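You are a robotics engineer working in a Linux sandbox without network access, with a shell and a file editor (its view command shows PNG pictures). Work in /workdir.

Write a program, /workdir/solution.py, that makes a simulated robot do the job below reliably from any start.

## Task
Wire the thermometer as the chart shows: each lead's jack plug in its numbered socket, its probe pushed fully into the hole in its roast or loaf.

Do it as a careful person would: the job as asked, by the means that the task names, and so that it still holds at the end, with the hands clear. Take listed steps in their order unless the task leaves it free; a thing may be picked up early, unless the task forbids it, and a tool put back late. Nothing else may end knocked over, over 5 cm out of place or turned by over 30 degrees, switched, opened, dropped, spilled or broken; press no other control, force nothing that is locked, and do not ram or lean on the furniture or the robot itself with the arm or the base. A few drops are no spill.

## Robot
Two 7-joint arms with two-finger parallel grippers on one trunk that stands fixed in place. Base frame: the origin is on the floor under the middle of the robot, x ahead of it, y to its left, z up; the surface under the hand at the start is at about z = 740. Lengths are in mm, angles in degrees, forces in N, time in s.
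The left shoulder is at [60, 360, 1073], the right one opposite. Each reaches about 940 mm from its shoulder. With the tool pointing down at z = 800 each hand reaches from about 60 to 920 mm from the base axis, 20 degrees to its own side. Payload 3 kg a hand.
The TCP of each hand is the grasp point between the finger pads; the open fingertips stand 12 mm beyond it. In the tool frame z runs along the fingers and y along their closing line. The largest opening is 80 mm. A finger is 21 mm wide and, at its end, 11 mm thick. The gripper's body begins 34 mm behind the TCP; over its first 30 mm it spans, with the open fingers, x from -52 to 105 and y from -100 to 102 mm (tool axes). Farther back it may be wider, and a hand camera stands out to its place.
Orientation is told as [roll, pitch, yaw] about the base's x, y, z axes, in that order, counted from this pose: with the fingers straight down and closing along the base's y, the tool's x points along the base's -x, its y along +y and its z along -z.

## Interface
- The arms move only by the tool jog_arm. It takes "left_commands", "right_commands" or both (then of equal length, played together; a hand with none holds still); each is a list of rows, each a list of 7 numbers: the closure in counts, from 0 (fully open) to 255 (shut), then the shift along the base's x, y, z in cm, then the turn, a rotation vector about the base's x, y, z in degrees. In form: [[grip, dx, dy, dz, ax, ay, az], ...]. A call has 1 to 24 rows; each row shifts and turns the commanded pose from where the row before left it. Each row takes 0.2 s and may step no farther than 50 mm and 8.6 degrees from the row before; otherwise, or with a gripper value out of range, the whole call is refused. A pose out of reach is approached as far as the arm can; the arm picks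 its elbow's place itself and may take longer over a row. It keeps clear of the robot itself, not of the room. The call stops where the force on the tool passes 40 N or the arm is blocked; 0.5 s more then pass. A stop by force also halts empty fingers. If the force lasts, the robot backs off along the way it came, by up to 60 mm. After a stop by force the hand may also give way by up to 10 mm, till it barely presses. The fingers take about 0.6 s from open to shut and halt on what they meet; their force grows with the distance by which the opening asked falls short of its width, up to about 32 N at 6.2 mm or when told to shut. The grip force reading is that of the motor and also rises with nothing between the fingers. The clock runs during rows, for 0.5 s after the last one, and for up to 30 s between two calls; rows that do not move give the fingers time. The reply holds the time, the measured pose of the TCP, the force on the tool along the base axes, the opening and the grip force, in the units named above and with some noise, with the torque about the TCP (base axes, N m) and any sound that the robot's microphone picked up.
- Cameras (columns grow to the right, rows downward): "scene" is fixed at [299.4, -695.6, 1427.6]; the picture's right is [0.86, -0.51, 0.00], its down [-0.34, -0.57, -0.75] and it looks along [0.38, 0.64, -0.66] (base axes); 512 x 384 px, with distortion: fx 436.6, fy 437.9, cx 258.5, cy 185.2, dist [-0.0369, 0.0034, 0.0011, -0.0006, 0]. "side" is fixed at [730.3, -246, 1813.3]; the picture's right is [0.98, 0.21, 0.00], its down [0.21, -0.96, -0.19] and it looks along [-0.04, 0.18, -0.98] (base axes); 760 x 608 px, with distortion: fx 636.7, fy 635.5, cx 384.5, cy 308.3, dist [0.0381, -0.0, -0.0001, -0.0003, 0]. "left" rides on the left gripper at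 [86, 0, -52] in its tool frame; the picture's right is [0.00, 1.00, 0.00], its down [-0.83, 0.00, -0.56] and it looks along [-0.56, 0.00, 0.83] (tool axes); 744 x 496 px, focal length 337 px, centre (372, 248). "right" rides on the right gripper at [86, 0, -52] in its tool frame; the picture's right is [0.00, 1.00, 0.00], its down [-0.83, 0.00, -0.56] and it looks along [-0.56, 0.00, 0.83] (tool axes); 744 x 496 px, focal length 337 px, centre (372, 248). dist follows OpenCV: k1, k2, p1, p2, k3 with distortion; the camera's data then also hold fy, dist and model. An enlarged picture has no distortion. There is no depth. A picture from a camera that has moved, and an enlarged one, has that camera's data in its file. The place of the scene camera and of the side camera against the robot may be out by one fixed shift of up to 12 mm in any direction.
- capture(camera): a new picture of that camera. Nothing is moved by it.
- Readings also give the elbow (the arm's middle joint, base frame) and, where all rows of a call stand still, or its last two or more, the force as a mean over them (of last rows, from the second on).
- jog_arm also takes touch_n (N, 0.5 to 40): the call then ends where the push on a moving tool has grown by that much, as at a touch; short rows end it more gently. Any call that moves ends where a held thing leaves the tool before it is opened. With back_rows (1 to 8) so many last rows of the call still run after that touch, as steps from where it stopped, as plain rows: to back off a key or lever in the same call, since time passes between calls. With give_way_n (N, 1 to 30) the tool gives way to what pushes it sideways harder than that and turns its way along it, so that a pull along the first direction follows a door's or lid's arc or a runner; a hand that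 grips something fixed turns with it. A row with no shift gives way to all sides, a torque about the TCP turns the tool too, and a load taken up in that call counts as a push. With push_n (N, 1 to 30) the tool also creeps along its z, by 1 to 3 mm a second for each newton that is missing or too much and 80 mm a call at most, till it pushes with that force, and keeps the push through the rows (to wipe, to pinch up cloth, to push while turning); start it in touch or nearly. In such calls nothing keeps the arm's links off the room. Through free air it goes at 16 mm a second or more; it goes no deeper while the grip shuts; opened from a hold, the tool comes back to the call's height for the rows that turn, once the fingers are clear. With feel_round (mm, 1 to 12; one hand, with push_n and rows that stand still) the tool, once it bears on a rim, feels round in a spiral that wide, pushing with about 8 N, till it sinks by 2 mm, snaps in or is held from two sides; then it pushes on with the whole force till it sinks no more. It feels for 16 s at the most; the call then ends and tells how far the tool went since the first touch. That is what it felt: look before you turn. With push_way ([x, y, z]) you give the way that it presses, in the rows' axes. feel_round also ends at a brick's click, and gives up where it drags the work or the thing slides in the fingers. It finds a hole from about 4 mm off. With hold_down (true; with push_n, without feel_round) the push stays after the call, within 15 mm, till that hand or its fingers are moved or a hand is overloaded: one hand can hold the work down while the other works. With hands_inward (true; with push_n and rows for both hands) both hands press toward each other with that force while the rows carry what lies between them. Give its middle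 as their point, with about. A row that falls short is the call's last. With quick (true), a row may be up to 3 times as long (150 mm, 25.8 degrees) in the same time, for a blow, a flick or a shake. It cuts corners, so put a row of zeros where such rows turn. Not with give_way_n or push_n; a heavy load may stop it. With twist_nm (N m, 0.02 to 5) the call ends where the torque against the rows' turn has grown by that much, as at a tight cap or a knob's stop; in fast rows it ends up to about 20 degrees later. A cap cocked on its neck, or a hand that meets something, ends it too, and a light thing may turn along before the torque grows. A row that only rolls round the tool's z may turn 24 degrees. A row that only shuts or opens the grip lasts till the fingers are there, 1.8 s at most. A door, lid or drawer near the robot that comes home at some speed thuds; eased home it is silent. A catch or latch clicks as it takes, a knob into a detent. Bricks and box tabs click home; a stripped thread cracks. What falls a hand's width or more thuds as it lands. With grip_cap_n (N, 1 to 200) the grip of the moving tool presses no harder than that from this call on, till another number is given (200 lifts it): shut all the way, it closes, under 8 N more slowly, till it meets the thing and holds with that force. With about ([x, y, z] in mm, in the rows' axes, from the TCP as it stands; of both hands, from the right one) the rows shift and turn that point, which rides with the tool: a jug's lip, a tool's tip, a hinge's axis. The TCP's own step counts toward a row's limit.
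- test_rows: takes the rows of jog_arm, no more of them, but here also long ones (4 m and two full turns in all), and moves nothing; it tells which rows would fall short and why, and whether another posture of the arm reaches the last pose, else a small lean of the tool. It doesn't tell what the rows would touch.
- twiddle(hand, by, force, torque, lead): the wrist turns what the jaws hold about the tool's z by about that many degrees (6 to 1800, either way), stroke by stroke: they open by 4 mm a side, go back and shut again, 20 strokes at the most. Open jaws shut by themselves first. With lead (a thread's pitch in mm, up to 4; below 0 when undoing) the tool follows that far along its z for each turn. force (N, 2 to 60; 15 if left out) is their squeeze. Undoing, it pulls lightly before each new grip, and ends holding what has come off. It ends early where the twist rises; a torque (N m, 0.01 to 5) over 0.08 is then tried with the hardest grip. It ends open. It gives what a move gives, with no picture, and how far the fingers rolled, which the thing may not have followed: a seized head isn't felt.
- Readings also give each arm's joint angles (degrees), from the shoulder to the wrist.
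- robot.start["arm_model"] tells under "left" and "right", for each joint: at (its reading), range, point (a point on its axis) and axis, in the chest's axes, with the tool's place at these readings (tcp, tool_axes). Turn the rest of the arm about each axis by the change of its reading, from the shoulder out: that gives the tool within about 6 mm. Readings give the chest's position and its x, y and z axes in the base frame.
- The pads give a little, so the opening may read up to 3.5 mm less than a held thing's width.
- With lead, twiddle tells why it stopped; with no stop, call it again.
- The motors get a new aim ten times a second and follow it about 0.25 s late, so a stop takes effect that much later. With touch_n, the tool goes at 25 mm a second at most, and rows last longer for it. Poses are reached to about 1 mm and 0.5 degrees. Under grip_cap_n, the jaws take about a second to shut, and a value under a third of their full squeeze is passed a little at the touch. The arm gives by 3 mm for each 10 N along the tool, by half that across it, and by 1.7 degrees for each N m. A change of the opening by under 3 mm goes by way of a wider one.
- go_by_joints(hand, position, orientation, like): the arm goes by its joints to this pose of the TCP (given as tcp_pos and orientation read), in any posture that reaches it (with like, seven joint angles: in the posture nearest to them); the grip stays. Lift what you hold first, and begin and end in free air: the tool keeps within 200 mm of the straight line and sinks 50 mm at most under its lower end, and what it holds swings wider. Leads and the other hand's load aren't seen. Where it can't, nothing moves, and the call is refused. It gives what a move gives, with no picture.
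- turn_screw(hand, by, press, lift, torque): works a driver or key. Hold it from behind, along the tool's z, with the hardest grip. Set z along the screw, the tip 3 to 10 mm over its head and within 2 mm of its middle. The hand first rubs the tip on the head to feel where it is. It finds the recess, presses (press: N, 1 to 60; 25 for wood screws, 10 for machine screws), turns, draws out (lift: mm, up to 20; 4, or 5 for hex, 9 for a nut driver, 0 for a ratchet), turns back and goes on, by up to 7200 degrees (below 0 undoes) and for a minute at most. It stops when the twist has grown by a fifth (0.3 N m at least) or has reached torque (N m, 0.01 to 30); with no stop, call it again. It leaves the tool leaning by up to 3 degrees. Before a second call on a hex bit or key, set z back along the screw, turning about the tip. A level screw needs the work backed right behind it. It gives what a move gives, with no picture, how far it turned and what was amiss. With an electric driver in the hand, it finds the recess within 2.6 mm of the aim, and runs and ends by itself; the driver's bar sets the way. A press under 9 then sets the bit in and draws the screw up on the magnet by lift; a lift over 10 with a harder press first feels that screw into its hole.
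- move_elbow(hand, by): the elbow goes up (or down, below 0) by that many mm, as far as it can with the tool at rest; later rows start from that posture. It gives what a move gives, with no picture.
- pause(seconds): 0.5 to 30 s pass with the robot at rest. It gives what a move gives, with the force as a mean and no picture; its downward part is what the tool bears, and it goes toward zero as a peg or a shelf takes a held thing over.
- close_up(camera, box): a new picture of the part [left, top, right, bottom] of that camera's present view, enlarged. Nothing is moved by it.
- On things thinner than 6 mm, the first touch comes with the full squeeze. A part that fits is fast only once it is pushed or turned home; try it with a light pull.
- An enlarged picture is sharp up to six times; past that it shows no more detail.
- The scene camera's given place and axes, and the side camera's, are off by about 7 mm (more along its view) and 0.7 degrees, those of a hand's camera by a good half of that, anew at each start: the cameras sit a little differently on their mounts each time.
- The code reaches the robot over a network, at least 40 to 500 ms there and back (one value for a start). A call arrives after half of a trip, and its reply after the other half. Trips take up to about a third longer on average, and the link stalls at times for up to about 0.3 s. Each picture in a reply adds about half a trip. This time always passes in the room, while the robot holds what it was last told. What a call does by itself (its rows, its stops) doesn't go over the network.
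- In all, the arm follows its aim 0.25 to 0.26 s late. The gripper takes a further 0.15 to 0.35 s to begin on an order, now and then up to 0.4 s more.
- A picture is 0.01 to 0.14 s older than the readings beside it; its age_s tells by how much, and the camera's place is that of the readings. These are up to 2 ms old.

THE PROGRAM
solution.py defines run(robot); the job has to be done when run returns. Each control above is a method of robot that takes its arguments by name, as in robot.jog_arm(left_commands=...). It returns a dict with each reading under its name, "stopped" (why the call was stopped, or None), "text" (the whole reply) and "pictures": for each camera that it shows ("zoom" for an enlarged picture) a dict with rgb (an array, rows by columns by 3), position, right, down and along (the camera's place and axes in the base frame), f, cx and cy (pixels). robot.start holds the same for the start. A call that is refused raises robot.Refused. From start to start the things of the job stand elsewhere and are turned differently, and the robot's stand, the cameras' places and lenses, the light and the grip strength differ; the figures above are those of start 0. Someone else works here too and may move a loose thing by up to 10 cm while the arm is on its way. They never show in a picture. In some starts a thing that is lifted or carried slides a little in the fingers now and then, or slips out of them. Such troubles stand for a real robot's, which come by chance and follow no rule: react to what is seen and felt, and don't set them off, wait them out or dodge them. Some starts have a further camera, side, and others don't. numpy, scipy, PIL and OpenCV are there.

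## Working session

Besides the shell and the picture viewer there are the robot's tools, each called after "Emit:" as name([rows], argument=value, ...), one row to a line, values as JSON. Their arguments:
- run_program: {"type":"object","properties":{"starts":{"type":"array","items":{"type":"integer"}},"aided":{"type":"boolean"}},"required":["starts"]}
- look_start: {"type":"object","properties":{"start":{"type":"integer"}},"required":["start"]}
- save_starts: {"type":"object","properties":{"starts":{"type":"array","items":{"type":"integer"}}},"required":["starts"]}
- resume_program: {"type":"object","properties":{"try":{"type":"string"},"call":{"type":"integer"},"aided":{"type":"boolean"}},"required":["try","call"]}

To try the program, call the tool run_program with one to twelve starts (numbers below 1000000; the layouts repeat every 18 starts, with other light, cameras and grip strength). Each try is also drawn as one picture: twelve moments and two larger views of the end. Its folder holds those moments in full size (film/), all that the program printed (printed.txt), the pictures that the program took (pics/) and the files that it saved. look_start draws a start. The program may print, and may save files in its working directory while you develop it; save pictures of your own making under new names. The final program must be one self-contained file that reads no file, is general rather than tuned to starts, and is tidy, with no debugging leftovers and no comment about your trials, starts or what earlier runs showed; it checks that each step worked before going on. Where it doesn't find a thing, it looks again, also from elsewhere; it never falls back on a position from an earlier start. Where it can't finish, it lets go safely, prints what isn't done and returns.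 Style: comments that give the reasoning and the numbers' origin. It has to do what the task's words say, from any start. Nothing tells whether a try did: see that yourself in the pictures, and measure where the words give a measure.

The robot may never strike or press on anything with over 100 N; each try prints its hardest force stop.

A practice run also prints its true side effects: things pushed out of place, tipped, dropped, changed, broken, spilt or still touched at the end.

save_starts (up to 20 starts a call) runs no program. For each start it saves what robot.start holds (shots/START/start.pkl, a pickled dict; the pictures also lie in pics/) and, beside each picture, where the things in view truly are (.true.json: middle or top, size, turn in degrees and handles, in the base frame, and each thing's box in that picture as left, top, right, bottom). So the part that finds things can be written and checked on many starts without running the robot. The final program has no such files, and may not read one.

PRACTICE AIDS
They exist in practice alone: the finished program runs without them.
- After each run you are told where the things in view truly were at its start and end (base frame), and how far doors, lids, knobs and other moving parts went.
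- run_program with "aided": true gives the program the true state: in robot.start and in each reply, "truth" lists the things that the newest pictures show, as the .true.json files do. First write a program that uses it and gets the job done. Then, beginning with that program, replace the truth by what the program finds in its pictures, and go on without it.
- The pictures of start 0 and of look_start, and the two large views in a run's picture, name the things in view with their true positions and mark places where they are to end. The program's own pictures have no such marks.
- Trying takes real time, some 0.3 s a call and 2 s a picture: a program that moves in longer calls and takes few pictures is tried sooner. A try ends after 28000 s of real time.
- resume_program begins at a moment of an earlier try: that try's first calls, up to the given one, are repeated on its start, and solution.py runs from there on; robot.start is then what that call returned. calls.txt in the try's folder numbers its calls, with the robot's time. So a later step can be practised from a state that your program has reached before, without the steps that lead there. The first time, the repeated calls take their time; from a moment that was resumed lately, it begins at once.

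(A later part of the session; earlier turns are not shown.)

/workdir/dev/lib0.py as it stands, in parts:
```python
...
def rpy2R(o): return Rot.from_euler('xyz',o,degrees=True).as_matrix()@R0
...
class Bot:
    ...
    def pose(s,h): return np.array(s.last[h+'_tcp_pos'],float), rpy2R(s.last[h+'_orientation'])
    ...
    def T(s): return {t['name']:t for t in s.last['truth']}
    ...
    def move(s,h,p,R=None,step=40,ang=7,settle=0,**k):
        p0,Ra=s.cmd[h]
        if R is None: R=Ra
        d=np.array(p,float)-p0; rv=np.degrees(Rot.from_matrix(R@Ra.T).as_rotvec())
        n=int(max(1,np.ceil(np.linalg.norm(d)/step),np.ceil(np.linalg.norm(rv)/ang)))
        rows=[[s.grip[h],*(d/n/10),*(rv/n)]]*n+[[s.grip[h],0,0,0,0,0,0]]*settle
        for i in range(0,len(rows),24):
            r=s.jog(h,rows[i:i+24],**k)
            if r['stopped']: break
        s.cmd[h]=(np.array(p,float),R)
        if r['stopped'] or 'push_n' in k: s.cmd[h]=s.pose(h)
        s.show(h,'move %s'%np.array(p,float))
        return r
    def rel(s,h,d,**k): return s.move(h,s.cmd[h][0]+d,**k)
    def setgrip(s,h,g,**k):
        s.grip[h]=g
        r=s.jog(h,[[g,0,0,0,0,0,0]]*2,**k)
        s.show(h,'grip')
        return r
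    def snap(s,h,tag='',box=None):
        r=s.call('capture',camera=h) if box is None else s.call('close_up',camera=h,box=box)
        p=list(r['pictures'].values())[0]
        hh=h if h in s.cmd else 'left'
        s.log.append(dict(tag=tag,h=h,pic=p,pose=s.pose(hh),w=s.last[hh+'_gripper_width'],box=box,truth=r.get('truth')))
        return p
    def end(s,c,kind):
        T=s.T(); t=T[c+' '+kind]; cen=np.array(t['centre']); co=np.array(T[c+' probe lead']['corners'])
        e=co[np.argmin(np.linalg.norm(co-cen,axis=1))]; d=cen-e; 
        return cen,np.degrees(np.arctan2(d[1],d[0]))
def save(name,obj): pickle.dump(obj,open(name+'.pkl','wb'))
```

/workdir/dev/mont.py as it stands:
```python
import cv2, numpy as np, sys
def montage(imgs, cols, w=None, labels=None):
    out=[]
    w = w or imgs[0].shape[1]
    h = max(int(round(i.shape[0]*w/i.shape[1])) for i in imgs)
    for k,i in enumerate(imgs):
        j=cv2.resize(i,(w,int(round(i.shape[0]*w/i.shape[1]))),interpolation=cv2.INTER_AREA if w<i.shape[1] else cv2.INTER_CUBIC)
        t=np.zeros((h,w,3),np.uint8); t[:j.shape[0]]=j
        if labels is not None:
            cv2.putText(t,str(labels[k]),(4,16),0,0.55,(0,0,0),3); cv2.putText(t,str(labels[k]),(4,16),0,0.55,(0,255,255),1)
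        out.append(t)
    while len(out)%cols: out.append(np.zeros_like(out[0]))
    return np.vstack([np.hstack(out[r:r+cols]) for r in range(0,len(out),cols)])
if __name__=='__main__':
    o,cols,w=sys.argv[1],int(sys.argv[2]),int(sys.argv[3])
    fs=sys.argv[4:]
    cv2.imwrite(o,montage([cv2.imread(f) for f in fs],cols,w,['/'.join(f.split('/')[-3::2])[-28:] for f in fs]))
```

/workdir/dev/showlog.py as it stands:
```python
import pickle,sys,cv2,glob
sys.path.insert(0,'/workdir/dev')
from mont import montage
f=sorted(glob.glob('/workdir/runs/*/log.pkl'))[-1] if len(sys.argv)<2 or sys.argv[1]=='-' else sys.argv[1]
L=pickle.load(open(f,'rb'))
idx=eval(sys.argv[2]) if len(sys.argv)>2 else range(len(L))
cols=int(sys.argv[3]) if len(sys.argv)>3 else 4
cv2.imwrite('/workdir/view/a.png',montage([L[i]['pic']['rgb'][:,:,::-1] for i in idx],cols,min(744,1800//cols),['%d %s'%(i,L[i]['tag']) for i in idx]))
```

```bash
cd /workdir; sed -n '13,29p' runs/006_start0/printed.txt | cut -c1-260
```

```text
TABLE 10 [ 640.7 -489.1  754.4]
11 move [ 640.7 -489.1  760.4] right [640.8, -489.0, 758.3] [-0.2, -9.6, 0.0] F [-0.3, -0.1, 0.2] w 1.3 0.1  
12 move [ 640. -490.  745.] right [639.1, -491.2, 753.7] [0.3, -9.8, -0.1] F [0.1, 0.7, -0.4] w 1.3 0.0 stopped in row 4 (right hand): the force on the tool passed its limit  {'stops so far': '1, the hardest at 40 N'}
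TABLE 10 [ 639.1 -491.2  753.7]
13 move [ 639.1 -491.2  759.7] right [640.6, -490.8, 758.6] [0.3, -9.8, 0.0] F [0.5, 0.5, 0.1] w 1.3 0.0  {'stops so far': '1, the hardest at 40 N'}
14 move [ 639.1 -491.2  789.7] right [640.4, -489.9, 788.4] [0.3, -9.7, 0.0] F [0.0, 0.0, -1.5] w 1.3 0.0  {'stops so far': '1, the hardest at 40 N'}
15 move [ 640. -490.  810.] right [641.6, -488.8, 809.5] [-0.2, -19.7, 0.1] F [-0.1, 0.2, 0.0] w 1.3 0.0  {'stops so far': '1, the hardest at 40 N'}
16 move [ 640. -490.  745.] right [640.0, -489.8, 754.7] [-0.2, -19.7, 0.1] F [0.9, 0.5, -1.3] w 1.3 0.1 stopped in row 20 (right hand): the force on the tool changed by as mu {'stops so far': '1, the hardest at 40 N'}
TABLE 20 [ 640.  -489.8  754.7]
17 move [ 640.  -489.8  760.7] right [639.9, -490.1, 761.2] [-0.2, -19.7, 0.1] F [-0.1, -0.1, -0.9] w 1.3 0.1  {'stops so far': '1, the hardest at 40 N'}
18 move [ 640. -490.  745.] right [640.9, -490.4, 754.7] [0.2, -19.9, -0.1] F [-0.4, -0.1, 0.6] w 1.3 0.0 stopped in row 4 (right hand): the force on the tool changed by as muc {'stops so far': '1, the hardest at 40 N'}
TABLE 20 [ 640.9 -490.4  754.7]
19 move [ 640.9 -490.4  760.7] right [639.8, -488.7, 760.4] [0.2, -19.9, -0.1] F [-0.1, 0.7, -0.8] w 1.3 0.0  {'stops so far': '1, the hardest at 40 N'}
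20 move [ 640.9 -490.4  790.7] right [641.5, -489.4, 791.0] [0.2, -19.9, -0.1] F [0.3, 0.0, -0.2] w 1.3 0.2  {'stops so far': '1, the hardest at 40 N'}
21 move [ 640. -490.  810.] right [641.4, -489.6, 809.5] [-0.3, -30.2, 0.1] F [0.0, -1.0, -0.5] w 1.3 0.0  {'stops so far': '1, the hardest at 40 N'}
22 move [ 640. -490.  745.] right [639.3, -489.2, 754.8] [-0.3, -30.2, 0.2] F [-0.8, -0.5, 0.6] w 1.3 0.1 stopped in row 20 (right hand): the force on the tool changed by as mu {'stops so far': '1, the hardest at 40 N'}
TABLE 30 [ 639.3 -489.2  754.8]
```

```bash
cd /workdir; sed -i "s/if r\['stopped'\] or 'push_n' in k: s.cmd/if r['stopped'] or 'push_n' in k or 'out of reach' in r['text']: s.cmd/" dev/lib0.py; cat > dev/e6.py <<'E'
def run(robot):
    b=Bot(robot); h='right'; TH=30
    Z=[250,300,494,463]
    b.move('left',[500,450,1000])
    b.setgrip(h,250)
    b.move(h,[640,10,850],rpy2R([0,0,0]))
    for th,z,x in ((0,800,700),(10,795,710),(20,795,720),(30,795,730),(35,795,735),(0,840,720),(0,820,700)):
        R=rpy2R([0,-th,0])
        b.move(h,[690,10,z],R); b.move(h,[x,10,z],R)
        b.move(h,[765,10,z],R,touch_n=2,step=1.5); print('FACE',th,b.pose(h)[0],b.last['right_joint angles'])
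        b.rel(h,[-20,0,0])
    b.snap(h,'t'); print(b.T()['grey thermometer'])
    b.move(h,[600,-200,900],rpy2R([0,0,0]))
    c,yaw=b.end('yellow','jack plug'); print(c,yaw)
    u=np.array([np.cos(np.radians(yaw)),np.sin(np.radians(yaw)),0])
    R=rpy2R([0,-TH,yaw])
    tcp=c-u*14; tcp[2]=756
    b.grip[h]=180
    b.move(h,tcp+[0,0,100],R)
    b.move(h,tcp+[0,0,6],R); b.snap(h,'above',Z)
    b.move(h,tcp+[0,0,-6],R,touch_n=3,step=1)
    b.rel(h,[0,0,.5]); b.snap(h,'down',Z)
    b.setgrip(h,255); b.snap(h,'grip',Z)
    b.rel(h,[0,0,60]); b.snap(h,'lift',Z)
    b.move(h,[640,29,830],rpy2R([0,-TH,0])); b.snap(h,'carry'); b.snap(h,'carry',Z)
    b.move(h,[705,29,785]); b.snap(h,'pre',Z); print(b.T()['yellow jack plug'])
    b.move(h,[715,29,795]); b.snap(h,'pre',Z); print(b.T()['yellow jack plug'])
    save('log',b.log)
E
cat dev/lib0.py dev/e6.py > solution.py
```

```text
(no output)
```

Emit:
run_program(starts=[3], aided=true)

```text
start 3: the program ran to its end; ended at 73 s after 50 calls; force stops 0; side effects: th yellow lead jack is still touched; picture: runs/007_start3/film.png
truly, at the start (base frame, mm): blue probe lead middle [646.0, -23.0, 742.0]; blue jack plug middle [640.0, 248.0, 746.0], turned -177.0 degrees; blue probe middle [654.0, -319.0, 747.0], turned 1.0 degrees; yellow probe lead middle [595.0, 62.0, 742.0]; yellow jack plug middle [583.0, -209.0, 746.0], turned 179.0 degrees; yellow probe middle [610.0, 358.0, 747.0], turned -4.0 degrees; green probe lead middle [689.0, 56.0, 742.0]; green jack plug middle [680.0, -215.0, 746.0], turned 180.0 degrees; green probe middle [699.0, 352.0, 747.0], turned -3.0 degrees; red probe lead middle [563.0, -19.0, 742.0]; red jack plug middle [577.0, 251.0, 746.0], turned 179.0 degrees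; red probe middle [548.0, -315.0, 747.0], turned -4.0 degrees; bread loaf middle [842.0, 208.0, 794.0], turned -86.0 degrees; beef roast middle [826.0, 348.0, 786.0], turned -86.0 degrees; grey thermometer middle [813.0, 10.0, 804.0], turned -90.0 degrees; pork roast middle [856.0, -191.0, 782.0], turned -91.0 degrees
truly, at the end (base frame, mm): blue probe lead middle [646.0, -23.0, 742.0]; blue jack plug middle [640.0, 248.0, 746.0], turned -177.0 degrees; blue probe middle [654.0, -319.0, 747.0], turned 1.0 degrees; yellow probe lead middle [596.0, 133.0, 750.0]; yellow jack plug middle [730.0, 28.0, 784.0], turned -175.0 degrees; yellow probe middle [607.0, 386.0, 748.0], turned -170.0 degrees; green probe lead middle [689.0, 56.0, 742.0]; green jack plug middle [680.0, -215.0, 746.0], turned 180.0 degrees; green probe middle [699.0, 352.0, 747.0], turned -3.0 degrees; red probe lead middle [563.0, -19.0, 742.0]; red jack plug middle [577.0, 251.0, 746.0], turned 173.0 degrees; red probe middle [548.0, -315.0, 747.0], turned -3.0 degrees; grey thermometer middle [813.0, 10.0, 804.0], turned -90.0 degrees; bread loaf middle [842.0, 208.0, 794.0], turned -86.0 degrees; pork roast middle [856.0, -191.0, 782.0], turned -91.0 degrees; roasting tin middle [835.0, 278.0, 749.0], turned -86.0 degrees
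765.  10. 840.] right [738.8, 9.5, 838.9] [0.3, -0.1, -0.3] F [0.7, 0.2, -0.4] w 2.3 0.1 stopped in row 14 (right hand): the force on the tool changed by as mu 
FACE 0 [738.8   9.5 838.9] [25.1, 58.2, 5.6, 62.5, -5.3, 59.4, 31.0]
27 move [718.8   9.5 838.9] right [716.7, 8.8, 838.2] [0.2, -0.2, -0.3] F [0.0, 0.8, -1.1] w 2.3 0.0  
28 move [690.  10. 820.] right [688.5, 10.4, 819.4] [-0.3, 0.1, 0.3] F [0.4, 0.0, 0.4] w 2.3 0.1  
29 move [700.  10. 820.] right [699.4, 9.1, 818.9] [-0.3, 0.2, 0.3] F [0.0, 0.2, 0.1] w 2.3 0.1  
30 move [765.  10. 820.] right [710.9, 11.1, 820.5] [-0.1, 0.0, 0.2] F [-1.1, 1.1, -0.2] w 2.3 0.0 stopped in row 10 (right hand): the force on the tool changed by as mu 
FACE 0 [710.9  11.1 820.5] [25.8, 54.3, 5.5, 72.6, -5.7, 53.5, 32.2]
31 move [690.9  11.1 820.5] right [690.3, 10.4, 820.5] [-0.1, 0.1, 0.3] F [-0.5, -0.3, 0.0] w 2.3 0.0  
{'name': 'grey thermometer', 'centre': [813.0, 10.0, 804.0], 'size': [170.0, 100.0, 128.0], 'yaw': -90.0, 'tilt': 0, 'foot_top_z': [740.0, 868.0]}
33 move [ 600. -200.  900.] right [601.3, -198.8, 899.7] [0.0, 0.1, 0.3] F [-0.5, -0.8, -0.3] w 2.3 0.1  
[ 583. -209.  746.] -92.38594403038883
34 move [ 583.6 -195.   856. ] right [583.2, -195.0, 855.5] [-0.2, -29.4, -92.4] F [0.0, -0.4, -0.4] w 23.4 0.0  
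35 move [ 583.6 -195.   762. ] right [583.7, -197.6, 762.1] [-0.2, -29.7, -92.3] F [0.3, -0.2, 1.1] w 23.4 0.0  
37 move [ 583.6 -195.   750. ] right [582.5, -194.7, 755.8] [-0.3, -29.6, -92.1] F [0.1, 0.2, 0.2] w 23.4 0.0 stopped in row 10 (right hand): the force on the tool changed by as mu 
38 move [ 582.5 -194.7  756.3] right [582.0, -194.2, 756.3] [-0.3, -29.6, -92.1] F [0.3, 0.0, 0.1] w 23.4 0.0  
40 grip right [582.1, -194.1, 756.3] [-0.3, -29.6, -92.1] F [0.2, -0.8, -0.6] w 11.2 22.5  
42 move [ 582.5 -194.7  816.3] right [583.7, -194.9, 818.9] [-0.3, -29.6, -92.1] F [0.5, -0.4, 0.1] w 11.2 23.0  
44 move [640.  29. 830.] right [640.7, 30.1, 829.4] [0.4, -30.4, -0.3] F [0.0, 1.1, -0.3] w 11.2 23.0  
47 move [705.  29. 785.] right [705.1, 28.3, 786.0] [0.4, -30.3, -0.3] F [-0.2, -0.5, 1.0] w 11.2 22.7  
{'name': 'yellow jack plug', 'centre': [719.0, 29.0, 775.0], 'size': [12.0, 12.0, 50.0], 'yaw': -174.0, 'tilt': 94, 'foot_top_z': [767.0, 782.0]}
49 move [715.  29. 795.] right [714.6, 29.4, 796.9] [0.3, -30.3, -0.3] F [-0.1, -0.3, -0.6] w 11.2 22.7  
{'name': 'yellow jack plug', 'centre': [729.0, 29.0, 784.0], 'size': [12.0, 12.0, 50.0], 'yaw': -175.0, 'tilt': 94, 'foot_top_z': [776.0, 792.0]}
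```

```bash
cd /workdir; python3 dev/showlog.py - "range(9)" 3; grep "TABLE\|FACE" runs/007*/printed.txt; tail -1 runs/007*/calls.txt
```

```text
FACE 0 [708.6  12.  801.1] [25.3, 55.8, 6.2, 73.1, -6.6, 51.4, 33.0]
FACE 10 [718.8   9.2 796. ] [28.2, 53.9, 2.1, 79.9, -10.8, 38.0, 37.4]
FACE 20 [729.6   9.1 792.8] [32.7, 53.4, -4.0, 84.7, -15.7, 25.5, 44.0]
FACE 30 [740.5  11.  795.7] [40.2, 54.9, -14.2, 86.9, -20.8, 14.7, 53.6]
FACE 35 [745.9   8.7 794.9] [44.5, 56.6, -20.5, 87.8, -22.6, 9.2, 58.7]
FACE 0 [738.8   9.5 838.9] [25.1, 58.2, 5.6, 62.5, -5.3, 59.4, 31.0]
FACE 0 [710.9  11.1 820.5] [25.8, 54.3, 5.5, 72.6, -5.7, 53.5, 32.2]
50 72.4 s close_up
```

View /workdir/view/a.png

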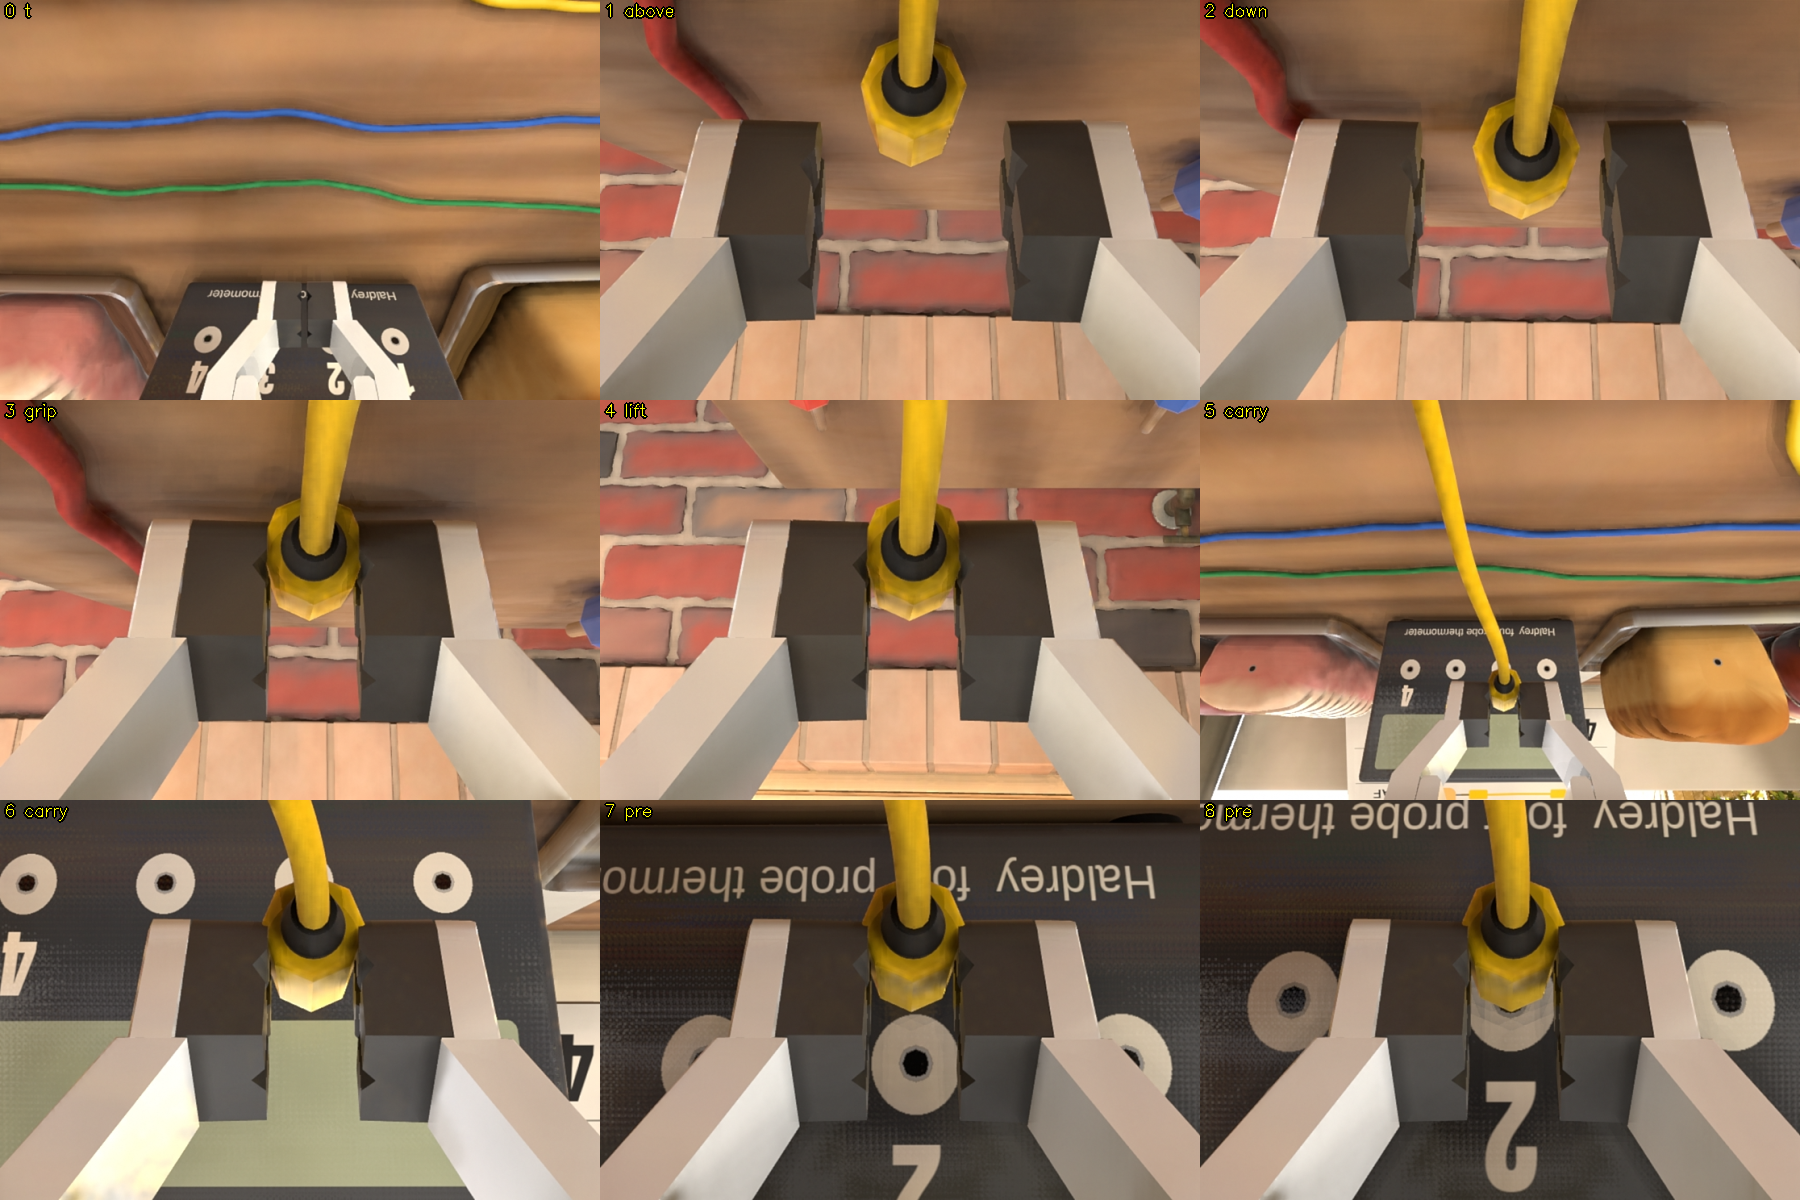

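```bash
cd /workdir; cat > dev/e7.py <<'E'
def run(robot):
    b=Bot(robot); h='right'
    Z=[250,300,494,463]
    b.move(h,[715,29,795],rpy2R([0,-34,0])); b.snap(h,'pre',Z); print(b.T()['yellow jack plug'])
    for dy,dz in ((0,-3),(0,-2),(0,-1),(0,0),(0,1),(0,2),(0,3)):
        b.move(h,[718,29+dy,794+dz]); b.snap(h,'pre %d %d'%(dy,dz),Z); print(b.T()['yellow jack plug'])
        r=b.move(h,[730,29+dy,794+dz],touch_n=3,step=1); b.snap(h,'touch',Z); print(b.T()['yellow jack plug'])
        if b.pose(h)[0][0]>727.5: break
    for i in range(16):
        b.rel(h,[1,0,0],settle=2)
        if i%4==3: b.snap(h,'push',Z); print(b.T()['yellow jack plug'],b.T()['grey thermometer'])
    save('log',b.log)
E
cat dev/lib0.py dev/e7.py > solution.py
```

```text
(no output)
```

Emit:
resume_program(try="007_start3", call=49, aided=true)

```text
start 3: the program ran to its end; ended at 124 s after 50 calls; force stops 0; side effects: th yellow lead jack is still touched; picture: runs/008_start3/film.png
truly, at the start (base frame, mm): blue probe lead middle [646.0, -23.0, 742.0]; blue jack plug middle [640.0, 248.0, 746.0], turned -177.0 degrees; blue probe middle [654.0, -319.0, 747.0], turned 1.0 degrees; yellow probe lead middle [595.0, 62.0, 742.0]; yellow jack plug middle [583.0, -209.0, 746.0], turned 179.0 degrees; yellow probe middle [610.0, 358.0, 747.0], turned -4.0 degrees; green probe lead middle [689.0, 56.0, 742.0]; green jack plug middle [680.0, -215.0, 746.0], turned 180.0 degrees; green probe middle [699.0, 352.0, 747.0], turned -3.0 degrees; red probe lead middle [563.0, -19.0, 742.0]; red jack plug middle [577.0, 251.0, 746.0], turned 179.0 degrees; red probe middle [548.0, -315.0, 747.0], turned -4.0 degrees; bread loaf middle [842.0, 208.0, 794.0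], turned -86.0 degrees; beef roast middle [826.0, 348.0, 786.0], turned -86.0 degrees; grey thermometer middle [813.0, 10.0, 804.0], turned -90.0 degrees; pork roast middle [856.0, -191.0, 782.0], turned -91.0 degrees
truly, at the end (base frame, mm): blue probe lead middle [646.0, -23.0, 742.0]; blue jack plug middle [640.0, 248.0, 746.0], turned -177.0 degrees; blue probe middle [654.0, -319.0, 747.0], turned 1.0 degrees; yellow probe lead middle [604.0, 131.0, 751.0]; yellow jack plug middle [753.0, 31.0, 787.0], turned 177.0 degrees; yellow probe middle [606.0, 385.0, 748.0], turned 9.0 degrees; green probe lead middle [689.0, 56.0, 742.0]; green jack plug middle [680.0, -215.0, 746.0], turned 180.0 degrees; green probe middle [699.0, 352.0, 747.0], turned -3.0 degrees; red probe lead middle [563.0, -19.0, 742.0]; red jack plug middle [577.0, 251.0, 746.0], turned 173.0 degrees; red probe middle [548.0, -315.0, 747.0], turned -3.0 degrees; grey thermometer middle [818.0, 10.0, 804.0], turned -92.0 degrees; bread loaf middle [842.0, 208.0, 794.0], turned -86.0 degrees; pork roast middle [856.0, -191.0, 782.0], turned -91.0 degrees; roasting tin middle [835.0, 278.0, 749.0], turned -86.0 degrees
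0, 0.0] F [-2.7, 0.9, -0.1] w 11.2 23.0  
{'name': 'yellow jack plug', 'centre': [743.0, 29.0, 786.0], 'size': [12.0, 12.0, 50.0], 'yaw': 178.0, 'tilt': 95, 'foot_top_z': [778.0, 794.0]} {'name': 'grey thermometer', 'centre': [814.0, 10.0, 804.0], 'size': [170.0, 100.0, 128.0], 'yaw': -90.0, 'tilt': 0, 'foot_top_z': [740.0, 868.0]}
36 move [730.3  28.2 795.9] right [728.1, 30.0, 798.0] [0.0, -34.0, 0.0] F [-2.6, 2.2, 0.1] w 11.2 23.1  
37 move [731.3  28.2 795.9] right [728.5, 29.0, 797.9] [0.0, -34.0, 0.0] F [-2.5, 1.1, -1.5] w 11.2 22.9  
38 move [732.3  28.2 795.9] right [731.4, 28.3, 796.5] [-0.1, -34.1, -0.1] F [-3.9, 1.2, 1.4] w 11.2 22.8  
39 move [733.3  28.2 795.9] right [731.6, 28.3, 796.4] [-0.1, -34.0, -0.1] F [-5.9, -0.6, 1.2] w 11.2 22.9  
{'name': 'yellow jack plug', 'centre': [746.0, 29.0, 786.0], 'size': [12.0, 12.0, 50.0], 'yaw': 178.0, 'tilt': 95, 'foot_top_z': [778.0, 794.0]} {'name': 'grey thermometer', 'centre': [814.0, 10.0, 804.0], 'size': [170.0, 100.0, 128.0], 'yaw': -90.0, 'tilt': 0, 'foot_top_z': [740.0, 868.0]}
41 move [734.3  28.2 795.9] right [731.2, 29.2, 796.4] [-0.1, -34.0, -0.1] F [-8.4, -1.6, 1.7] w 11.2 22.8  
42 move [735.3  28.2 795.9] right [731.2, 29.2, 796.4] [0.0, -33.9, 0.0] F [-8.2, -0.2, 1.4] w 11.2 23.2  
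43 move [736.3  28.2 795.9] right [731.9, 29.7, 798.3] [0.0, -33.8, 0.0] F [-10.0, -0.5, -1.0] w 11.2 23.4  
44 move [737.3  28.2 795.9] right [732.0, 29.7, 798.3] [0.0, -33.8, 0.0] F [-9.0, -0.1, -0.3] w 11.2 23.5  
{'name': 'yellow jack plug', 'centre': [748.0, 30.0, 786.0], 'size': [12.0, 12.0, 50.0], 'yaw': 178.0, 'tilt': 94, 'foot_top_z': [778.0, 794.0]} {'name': 'grey thermometer', 'centre': [814.0, 10.0, 804.0], 'size': [170.0, 100.0, 128.0], 'yaw': -91.0, 'tilt': 0, 'foot_top_z': [740.0, 868.0]}
46 move [738.3  28.2 795.9] right [734.5, 30.9, 797.3] [0.0, -33.9, 0.0] F [-7.4, 0.4, 0.6] w 11.2 22.9  
47 move [739.3  28.2 795.9] right [734.6, 30.9, 797.2] [0.0, -33.9, 0.0] F [-10.2, -1.1, 1.6] w 11.2 22.9  
48 move [740.3  28.2 795.9] right [735.8, 31.5, 797.3] [0.0, -33.9, 0.0] F [-7.9, 0.4, 0.9] w 11.2 23.7  
49 move [741.3  28.2 795.9] right [737.9, 30.5, 798.6] [0.0, -33.8, 0.1] F [-9.5, -0.1, 0.0] w 11.2 22.7  
{'name': 'yellow jack plug', 'centre': [753.0, 31.0, 787.0], 'size': [12.0, 12.0, 50.0], 'yaw': 177.0, 'tilt': 94, 'foot_top_z': [779.0, 794.0]} {'name': 'grey thermometer', 'centre': [818.0, 10.0, 804.0], 'size': [170.0, 100.0, 128.0], 'yaw': -92.0, 'tilt': 0, 'foot_top_z': [740.0, 868.0]}
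```

```bash
cd /workdir; python3 dev/showlog.py - ; cat runs/008*/printed.txt | cut -c1-220 | sed "s/'size': \[[0-9., ]*\], //g"
```

```text
1 move [715.  29. 795.] right [715.0, 27.9, 794.7] [-0.5, -33.8, 0.2] F [-0.6, 0.2, -0.4] w 11.2 22.9  
{'name': 'yellow jack plug', 'centre': [730.0, 27.0, 785.0], 'yaw': 177.0, 'tilt': 98, 'foot_top_z': [776.0, 794.0]}
3 move [718.  29. 791.] right [716.8, 29.6, 791.9] [0.0, -34.0, -0.1] F [-0.5, 0.2, -0.4] w 11.2 23.2  
{'name': 'yellow jack plug', 'centre': [733.0, 28.0, 780.0], 'yaw': -180.0, 'tilt': 98, 'foot_top_z': [771.0, 790.0]}
5 move [730.  29. 791.] right [721.6, 28.3, 790.4] [0.0, -34.0, -0.1] F [-0.2, -0.2, 1.1] w 11.2 22.8 stopped in row 8 (right hand): the force on the tool changed by as muc 
{'name': 'yellow jack plug', 'centre': [738.0, 29.0, 781.0], 'yaw': -180.0, 'tilt': 98, 'foot_top_z': [771.0, 790.0]}
7 move [718.  29. 792.] right [721.3, 28.8, 793.4] [0.0, -34.0, -0.1] F [0.2, -0.1, 0.6] w 11.2 23.0  
{'name': 'yellow jack plug', 'centre': [735.0, 29.0, 783.0], 'yaw': -180.0, 'tilt': 98, 'foot_top_z': [773.0, 792.0]}
9 move [730.  29. 792.] right [722.7, 29.4, 792.5] [0.0, -34.0, -0.1] F [-0.8, -0.2, 0.2] w 11.2 22.8 stopped in row 7 (right hand): the force on the tool changed by as muc 
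{'name': 'yellow jack plug', 'centre': [739.0, 29.0, 783.0], 'yaw': -180.0, 'tilt': 98, 'foot_top_z': [773.0, 792.0]}
11 move [718.  29. 793.] right [718.0, 28.9, 792.4] [0.0, -34.0, -0.1] F [-0.1, -0.5, 0.0] w 11.2 23.1  
{'name': 'yellow jack plug', 'centre': [734.0, 28.0, 782.0], 'yaw': -180.0, 'tilt': 98, 'foot_top_z': [773.0, 792.0]}
13 move [730.  29. 793.] right [724.1, 29.8, 793.0] [0.0, -34.2, -0.1] F [-1.4, -0.3, 0.4] w 11.2 22.9 stopped in row 7 (right hand): the force on the tool changed by as muc 
{'name': 'yellow jack plug', 'centre': [739.0, 29.0, 783.0], 'yaw': -180.0, 'tilt': 98, 'foot_top_z': [774.0, 793.0]}
15 move [718.  29. 794.] right [717.3, 25.3, 793.8] [0.0, -34.1, -0.1] F [-1.0, 0.0, 0.1] w 11.2 23.4  
{'name': 'yellow jack plug', 'centre': [733.0, 26.0, 784.0], 'yaw': -180.0, 'tilt': 98, 'foot_top_z': [774.0, 793.0]}
17 move [730.  29. 794.] right [722.0, 28.1, 794.9] [0.0, -34.1, 0.0] F [-0.2, 0.3, 0.6] w 11.2 22.9 stopped in row 9 (right hand): the force on the tool changed by as muc 
{'name': 'yellow jack plug', 'centre': [739.0, 28.0, 784.0], 'yaw': -179.0, 'tilt': 98, 'foot_top_z': [775.0, 794.0]}
19 move [718.  29. 795.] right [720.3, 27.9, 793.9] [0.0, -34.1, -0.1] F [-0.3, 0.1, 0.1] w 11.2 23.0  
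{'name': 'yellow jack plug', 'centre': [735.0, 28.0, 784.0], 'yaw': -180.0, 'tilt': 98, 'foot_top_z': [774.0, 793.0]}
21 move [730.  29. 795.] right [727.4, 28.1, 794.5] [0.0, -34.1, -0.1] F [-0.2, -0.1, -0.3] w 11.2 23.1 stopped in row 9 (right hand): the force on the tool changed by as muc 
{'name': 'yellow jack plug', 'centre': [742.0, 29.0, 785.0], 'yaw': -179.0, 'tilt': 98, 'foot_top_z': [775.0, 794.0]}
23 move [718.  29. 796.] right [717.7, 28.5, 795.8] [0.0, -34.1, -0.1] F [0.0, -0.7, -1.1] w 11.2 23.2  
{'name': 'yellow jack plug', 'centre': [733.0, 29.0, 786.0], 'yaw': -179.0, 'tilt': 98, 'foot_top_z': [776.0, 795.0]}
25 move [730.  29. 796.] right [723.7, 29.2, 796.0] [0.0, -34.1, -0.1] F [-1.2, -0.3, -0.2] w 11.2 23.1 stopped in row 9 (right hand): the force on the tool changed by as muc 
{'name': 'yellow jack plug', 'centre': [739.0, 30.0, 785.0], 'yaw': -180.0, 'tilt': 98, 'foot_top_z': [776.0, 795.0]}
27 move [718.  29. 797.] right [719.7, 29.1, 796.2] [0.0, -34.1, -0.1] F [-0.4, -0.2, -0.3] w 11.2 22.9  
{'name': 'yellow jack plug', 'centre': [734.0, 29.0, 787.0], 'yaw': -179.0, 'tilt': 98, 'foot_top_z': [777.0, 796.0]}
29 move [730.  29. 797.] right [725.3, 28.2, 795.9] [0.0, -33.9, 0.0] F [-1.0, 0.4, -2.8] w 11.2 22.9 stopped in row 9 (right hand): the force on the tool changed by as muc 
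{'name': 'yellow jack plug', 'centre': [740.0, 29.0, 786.0], 'yaw': -180.0, 'tilt': 98, 'foot_top_z': [777.0, 795.0]}
31 move [726.3  28.2 795.9] right [725.3, 28.4, 796.2] [-0.2, -33.8, 0.0] F [-4.7, -1.6, -2.0] w 11.2 22.8  
32 move [727.3  28.2 795.9] right [727.2, 29.7, 795.7] [0.0, -34.0, -0.1] F [-1.9, -0.2, -1.6] w 11.2 23.2  
33 move [728.3  28.2 795.9] right [727.2, 29.7, 795.7] [0.0, -34.0, 0.0] F [-0.4, 0.9, -1.4] w 11.2 23.2  
34 move [729.3  28.2 795.9] right [727.6, 29.5, 795.7] [0.0, -34.0, 0.0] F [-2.7, 0.9, -0.1] w 11.2 23.0  
{'name': 'yellow jack plug', 'centre': [743.0, 29.0, 786.0], 'yaw': 178.0, 'tilt': 95, 'foot_top_z': [778.0, 794.0]} {'name': 'grey thermometer', 'centre': [814.0, 10.0, 804.0], 'size': [170.0
36 move [730.3  28.2 795.9] right [728.1, 30.0, 798.0] [0.0, -34.0, 0.0] F [-2.6, 2.2, 0.1] w 11.2 23.1  
37 move [731.3  28.2 795.9] right [728.5, 29.0, 797.9] [0.0, -34.0, 0.0] F [-2.5, 1.1, -1.5] w 11.2 22.9  
38 move [732.3  28.2 795.9] right [731.4, 28.3, 796.5] [-0.1, -34.1, -0.1] F [-3.9, 1.2, 1.4] w 11.2 22.8  
39 move [733.3  28.2 795.9] right [731.6, 28.3, 796.4] [-0.1, -34.0, -0.1] F [-5.9, -0.6, 1.2] w 11.2 22.9  
{'name': 'yellow jack plug', 'centre': [746.0, 29.0, 786.0], 'yaw': 178.0, 'tilt': 95, 'foot_top_z': [778.0, 794.0]} {'name': 'grey thermometer', 'centre': [814.0, 10.0, 804.0], 'size': [170.0
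41 move [734.3  28.2 795.9] right [731.2, 29.2, 796.4] [-0.1, -34.0, -0.1] F [-8.4, -1.6, 1.7] w 11.2 22.8  
42 move [735.3  28.2 795.9] right [731.2, 29.2, 796.4] [0.0, -33.9, 0.0] F [-8.2, -0.2, 1.4] w 11.2 23.2  
43 move [736.3  28.2 795.9] right [731.9, 29.7, 798.3] [0.0, -33.8, 0.0] F [-10.0, -0.5, -1.0] w 11.2 23.4  
44 move [737.3  28.2 795.9] right [732.0, 29.7, 798.3] [0.0, -33.8, 0.0] F [-9.0, -0.1, -0.3] w 11.2 23.5  
{'name': 'yellow jack plug', 'centre': [748.0, 30.0, 786.0], 'yaw': 178.0, 'tilt': 94, 'foot_top_z': [778.0, 794.0]} {'name': 'grey thermometer', 'centre': [814.0, 10.0, 804.0], 'size': [170.0
46 move [738.3  28.2 795.9] right [734.5, 30.9, 797.3] [0.0, -33.9, 0.0] F [-7.4, 0.4, 0.6] w 11.2 22.9  
47 move [739.3  28.2 795.9] right [734.6, 30.9, 797.2] [0.0, -33.9, 0.0] F [-10.2, -1.1, 1.6] w 11.2 22.9  
48 move [740.3  28.2 795.9] right [735.8, 31.5, 797.3] [0.0, -33.9, 0.0] F [-7.9, 0.4, 0.9] w 11.2 23.7  
49 move [741.3  28.2 795.9] right [737.9, 30.5, 798.6] [0.0, -33.8, 0.1] F [-9.5, -0.1, 0.0] w 11.2 22.7  
{'name': 'yellow jack plug', 'centre': [753.0, 31.0, 787.0], 'yaw': 177.0, 'tilt': 94, 'foot_top_z': [779.0, 794.0]} {'name': 'grey thermometer', 'centre': [818.0, 10.0, 804.0], 'size': [170.0
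```

View /workdir/view/a.png

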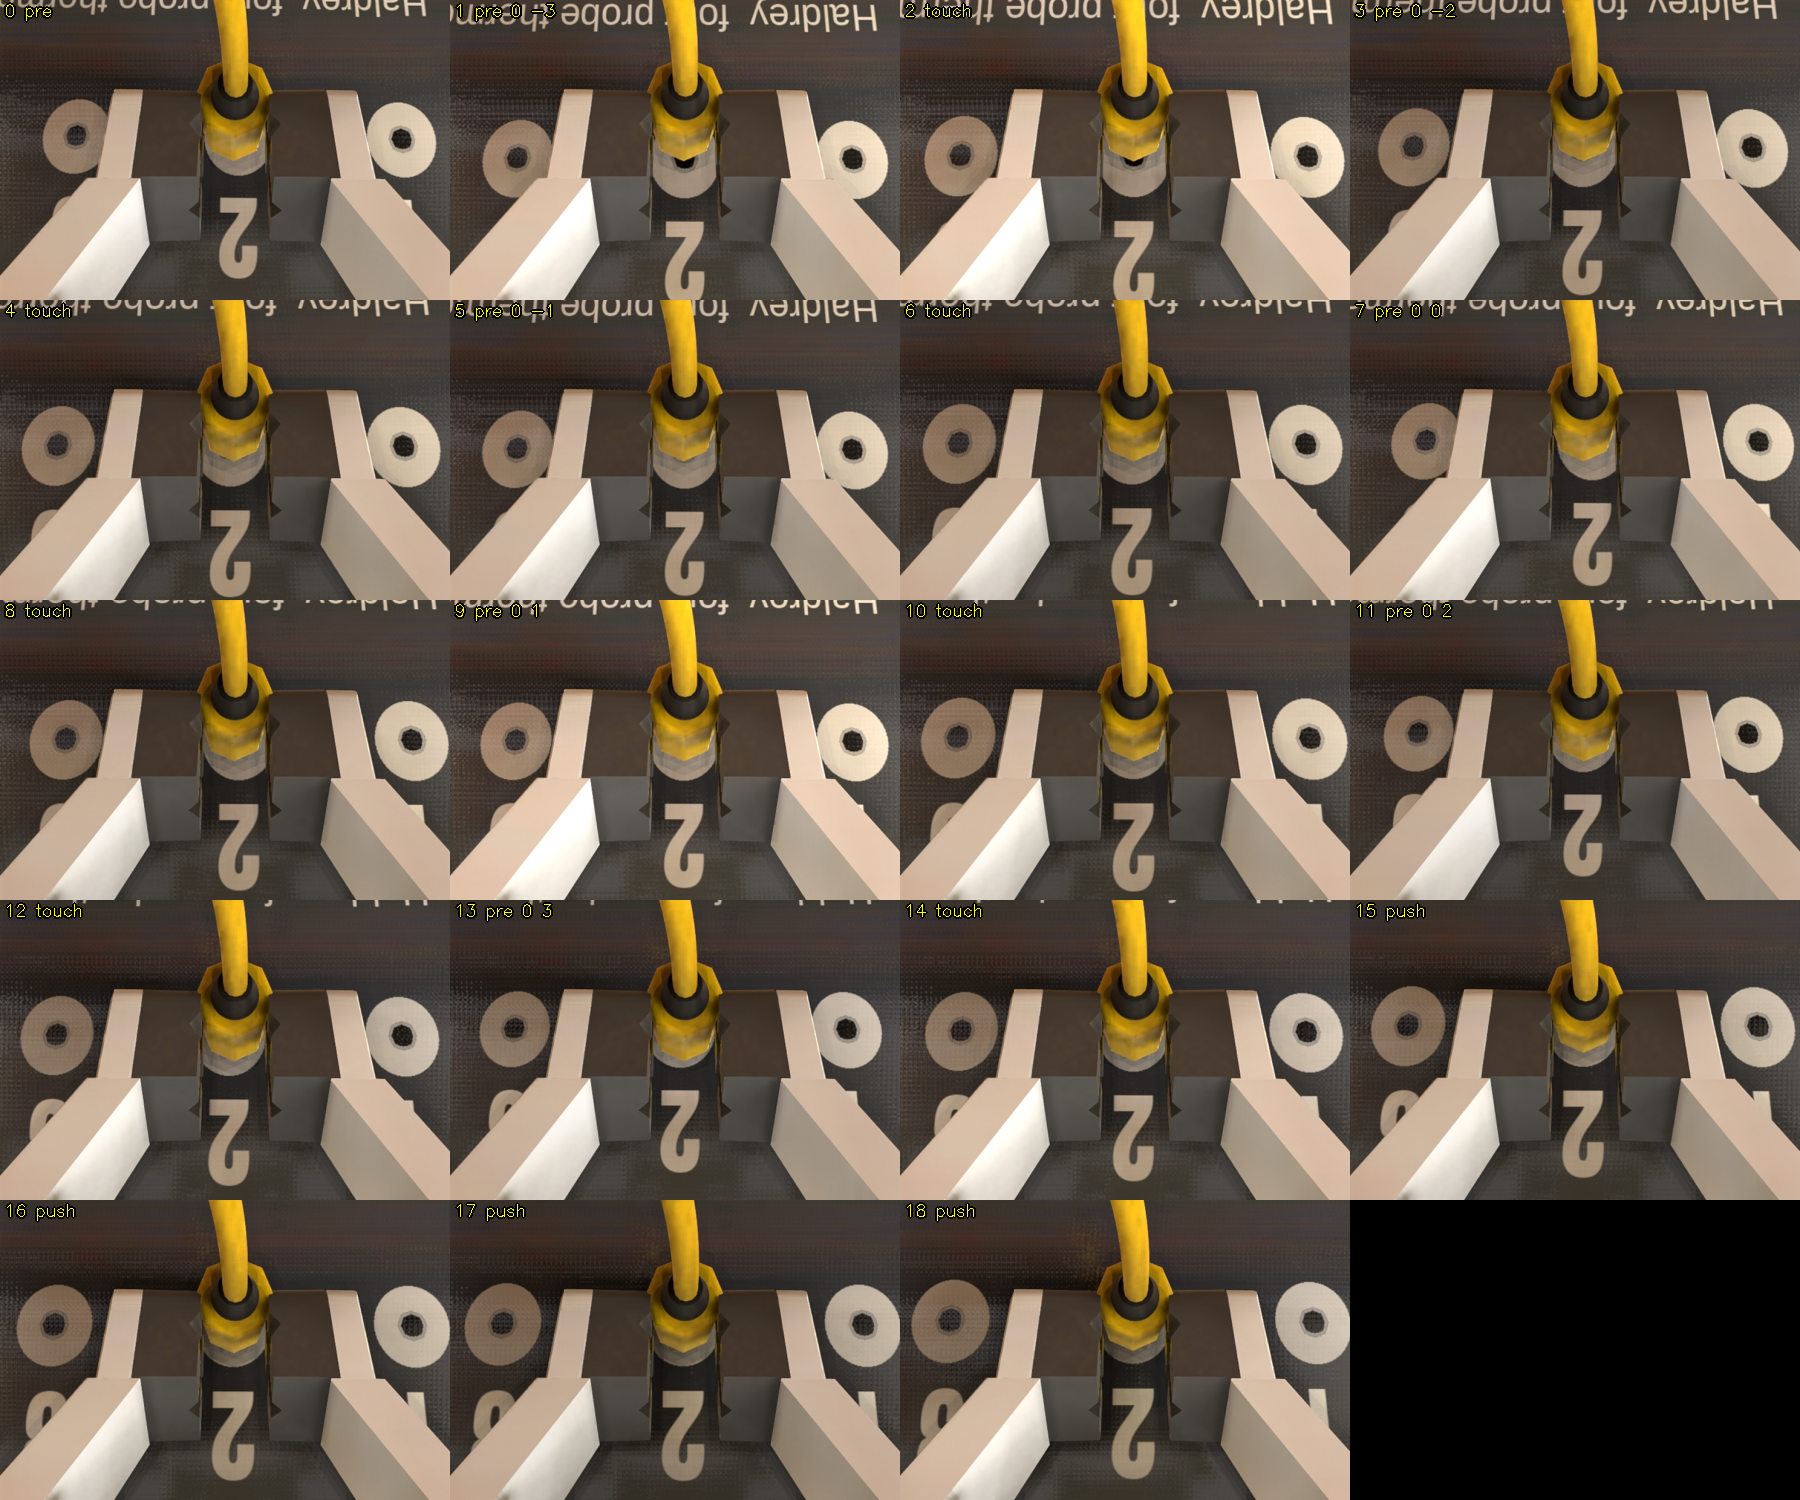

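```bash
cd /workdir; cat >> dev/lib0.py <<'E'
def brief(b,*names):
    T=b.T(); print('   ',[(n.split()[-1],T[n]['centre'],T[n]['yaw'],T[n]['tilt']) for n in names if n in T])
E
cat > dev/e7.py <<'E'
def run(robot):
    b=Bot(robot); h='right'
    Z=[250,300,494,463]
    N=('yellow jack plug','grey thermometer')
    b.move(h,[715,29,799.5],rpy2R([0,-27,0])); b.snap(h,'pre',Z); brief(b,*N)
    for dy,dz in ((0,0),(0,1),(0,-1),(1,0),(-1,0)):
        b.move(h,[718,29+dy,799.5+dz]); b.snap(h,'pre %d %d'%(dy,dz),Z); brief(b,*N)
        r=b.move(h,[728,29+dy,799.5+dz],touch_n=3,step=1); b.snap(h,'touch',Z); brief(b,*N)
        if b.pose(h)[0][0]>726.5: break
    for i in range(18):
        b.rel(h,[1,0,0],settle=3); brief(b,*N); print(b.last.get('right_mean force'))
    b.snap(h,'push',Z)
    for i in range(8):
        b.rel(h,[-1,0,0],settle=3); brief(b,*N); print(b.last.get('right_mean force'))
    save('log',b.log)
E
cat dev/lib0.py dev/e7.py > solution.py
```

```text
(no output)
```

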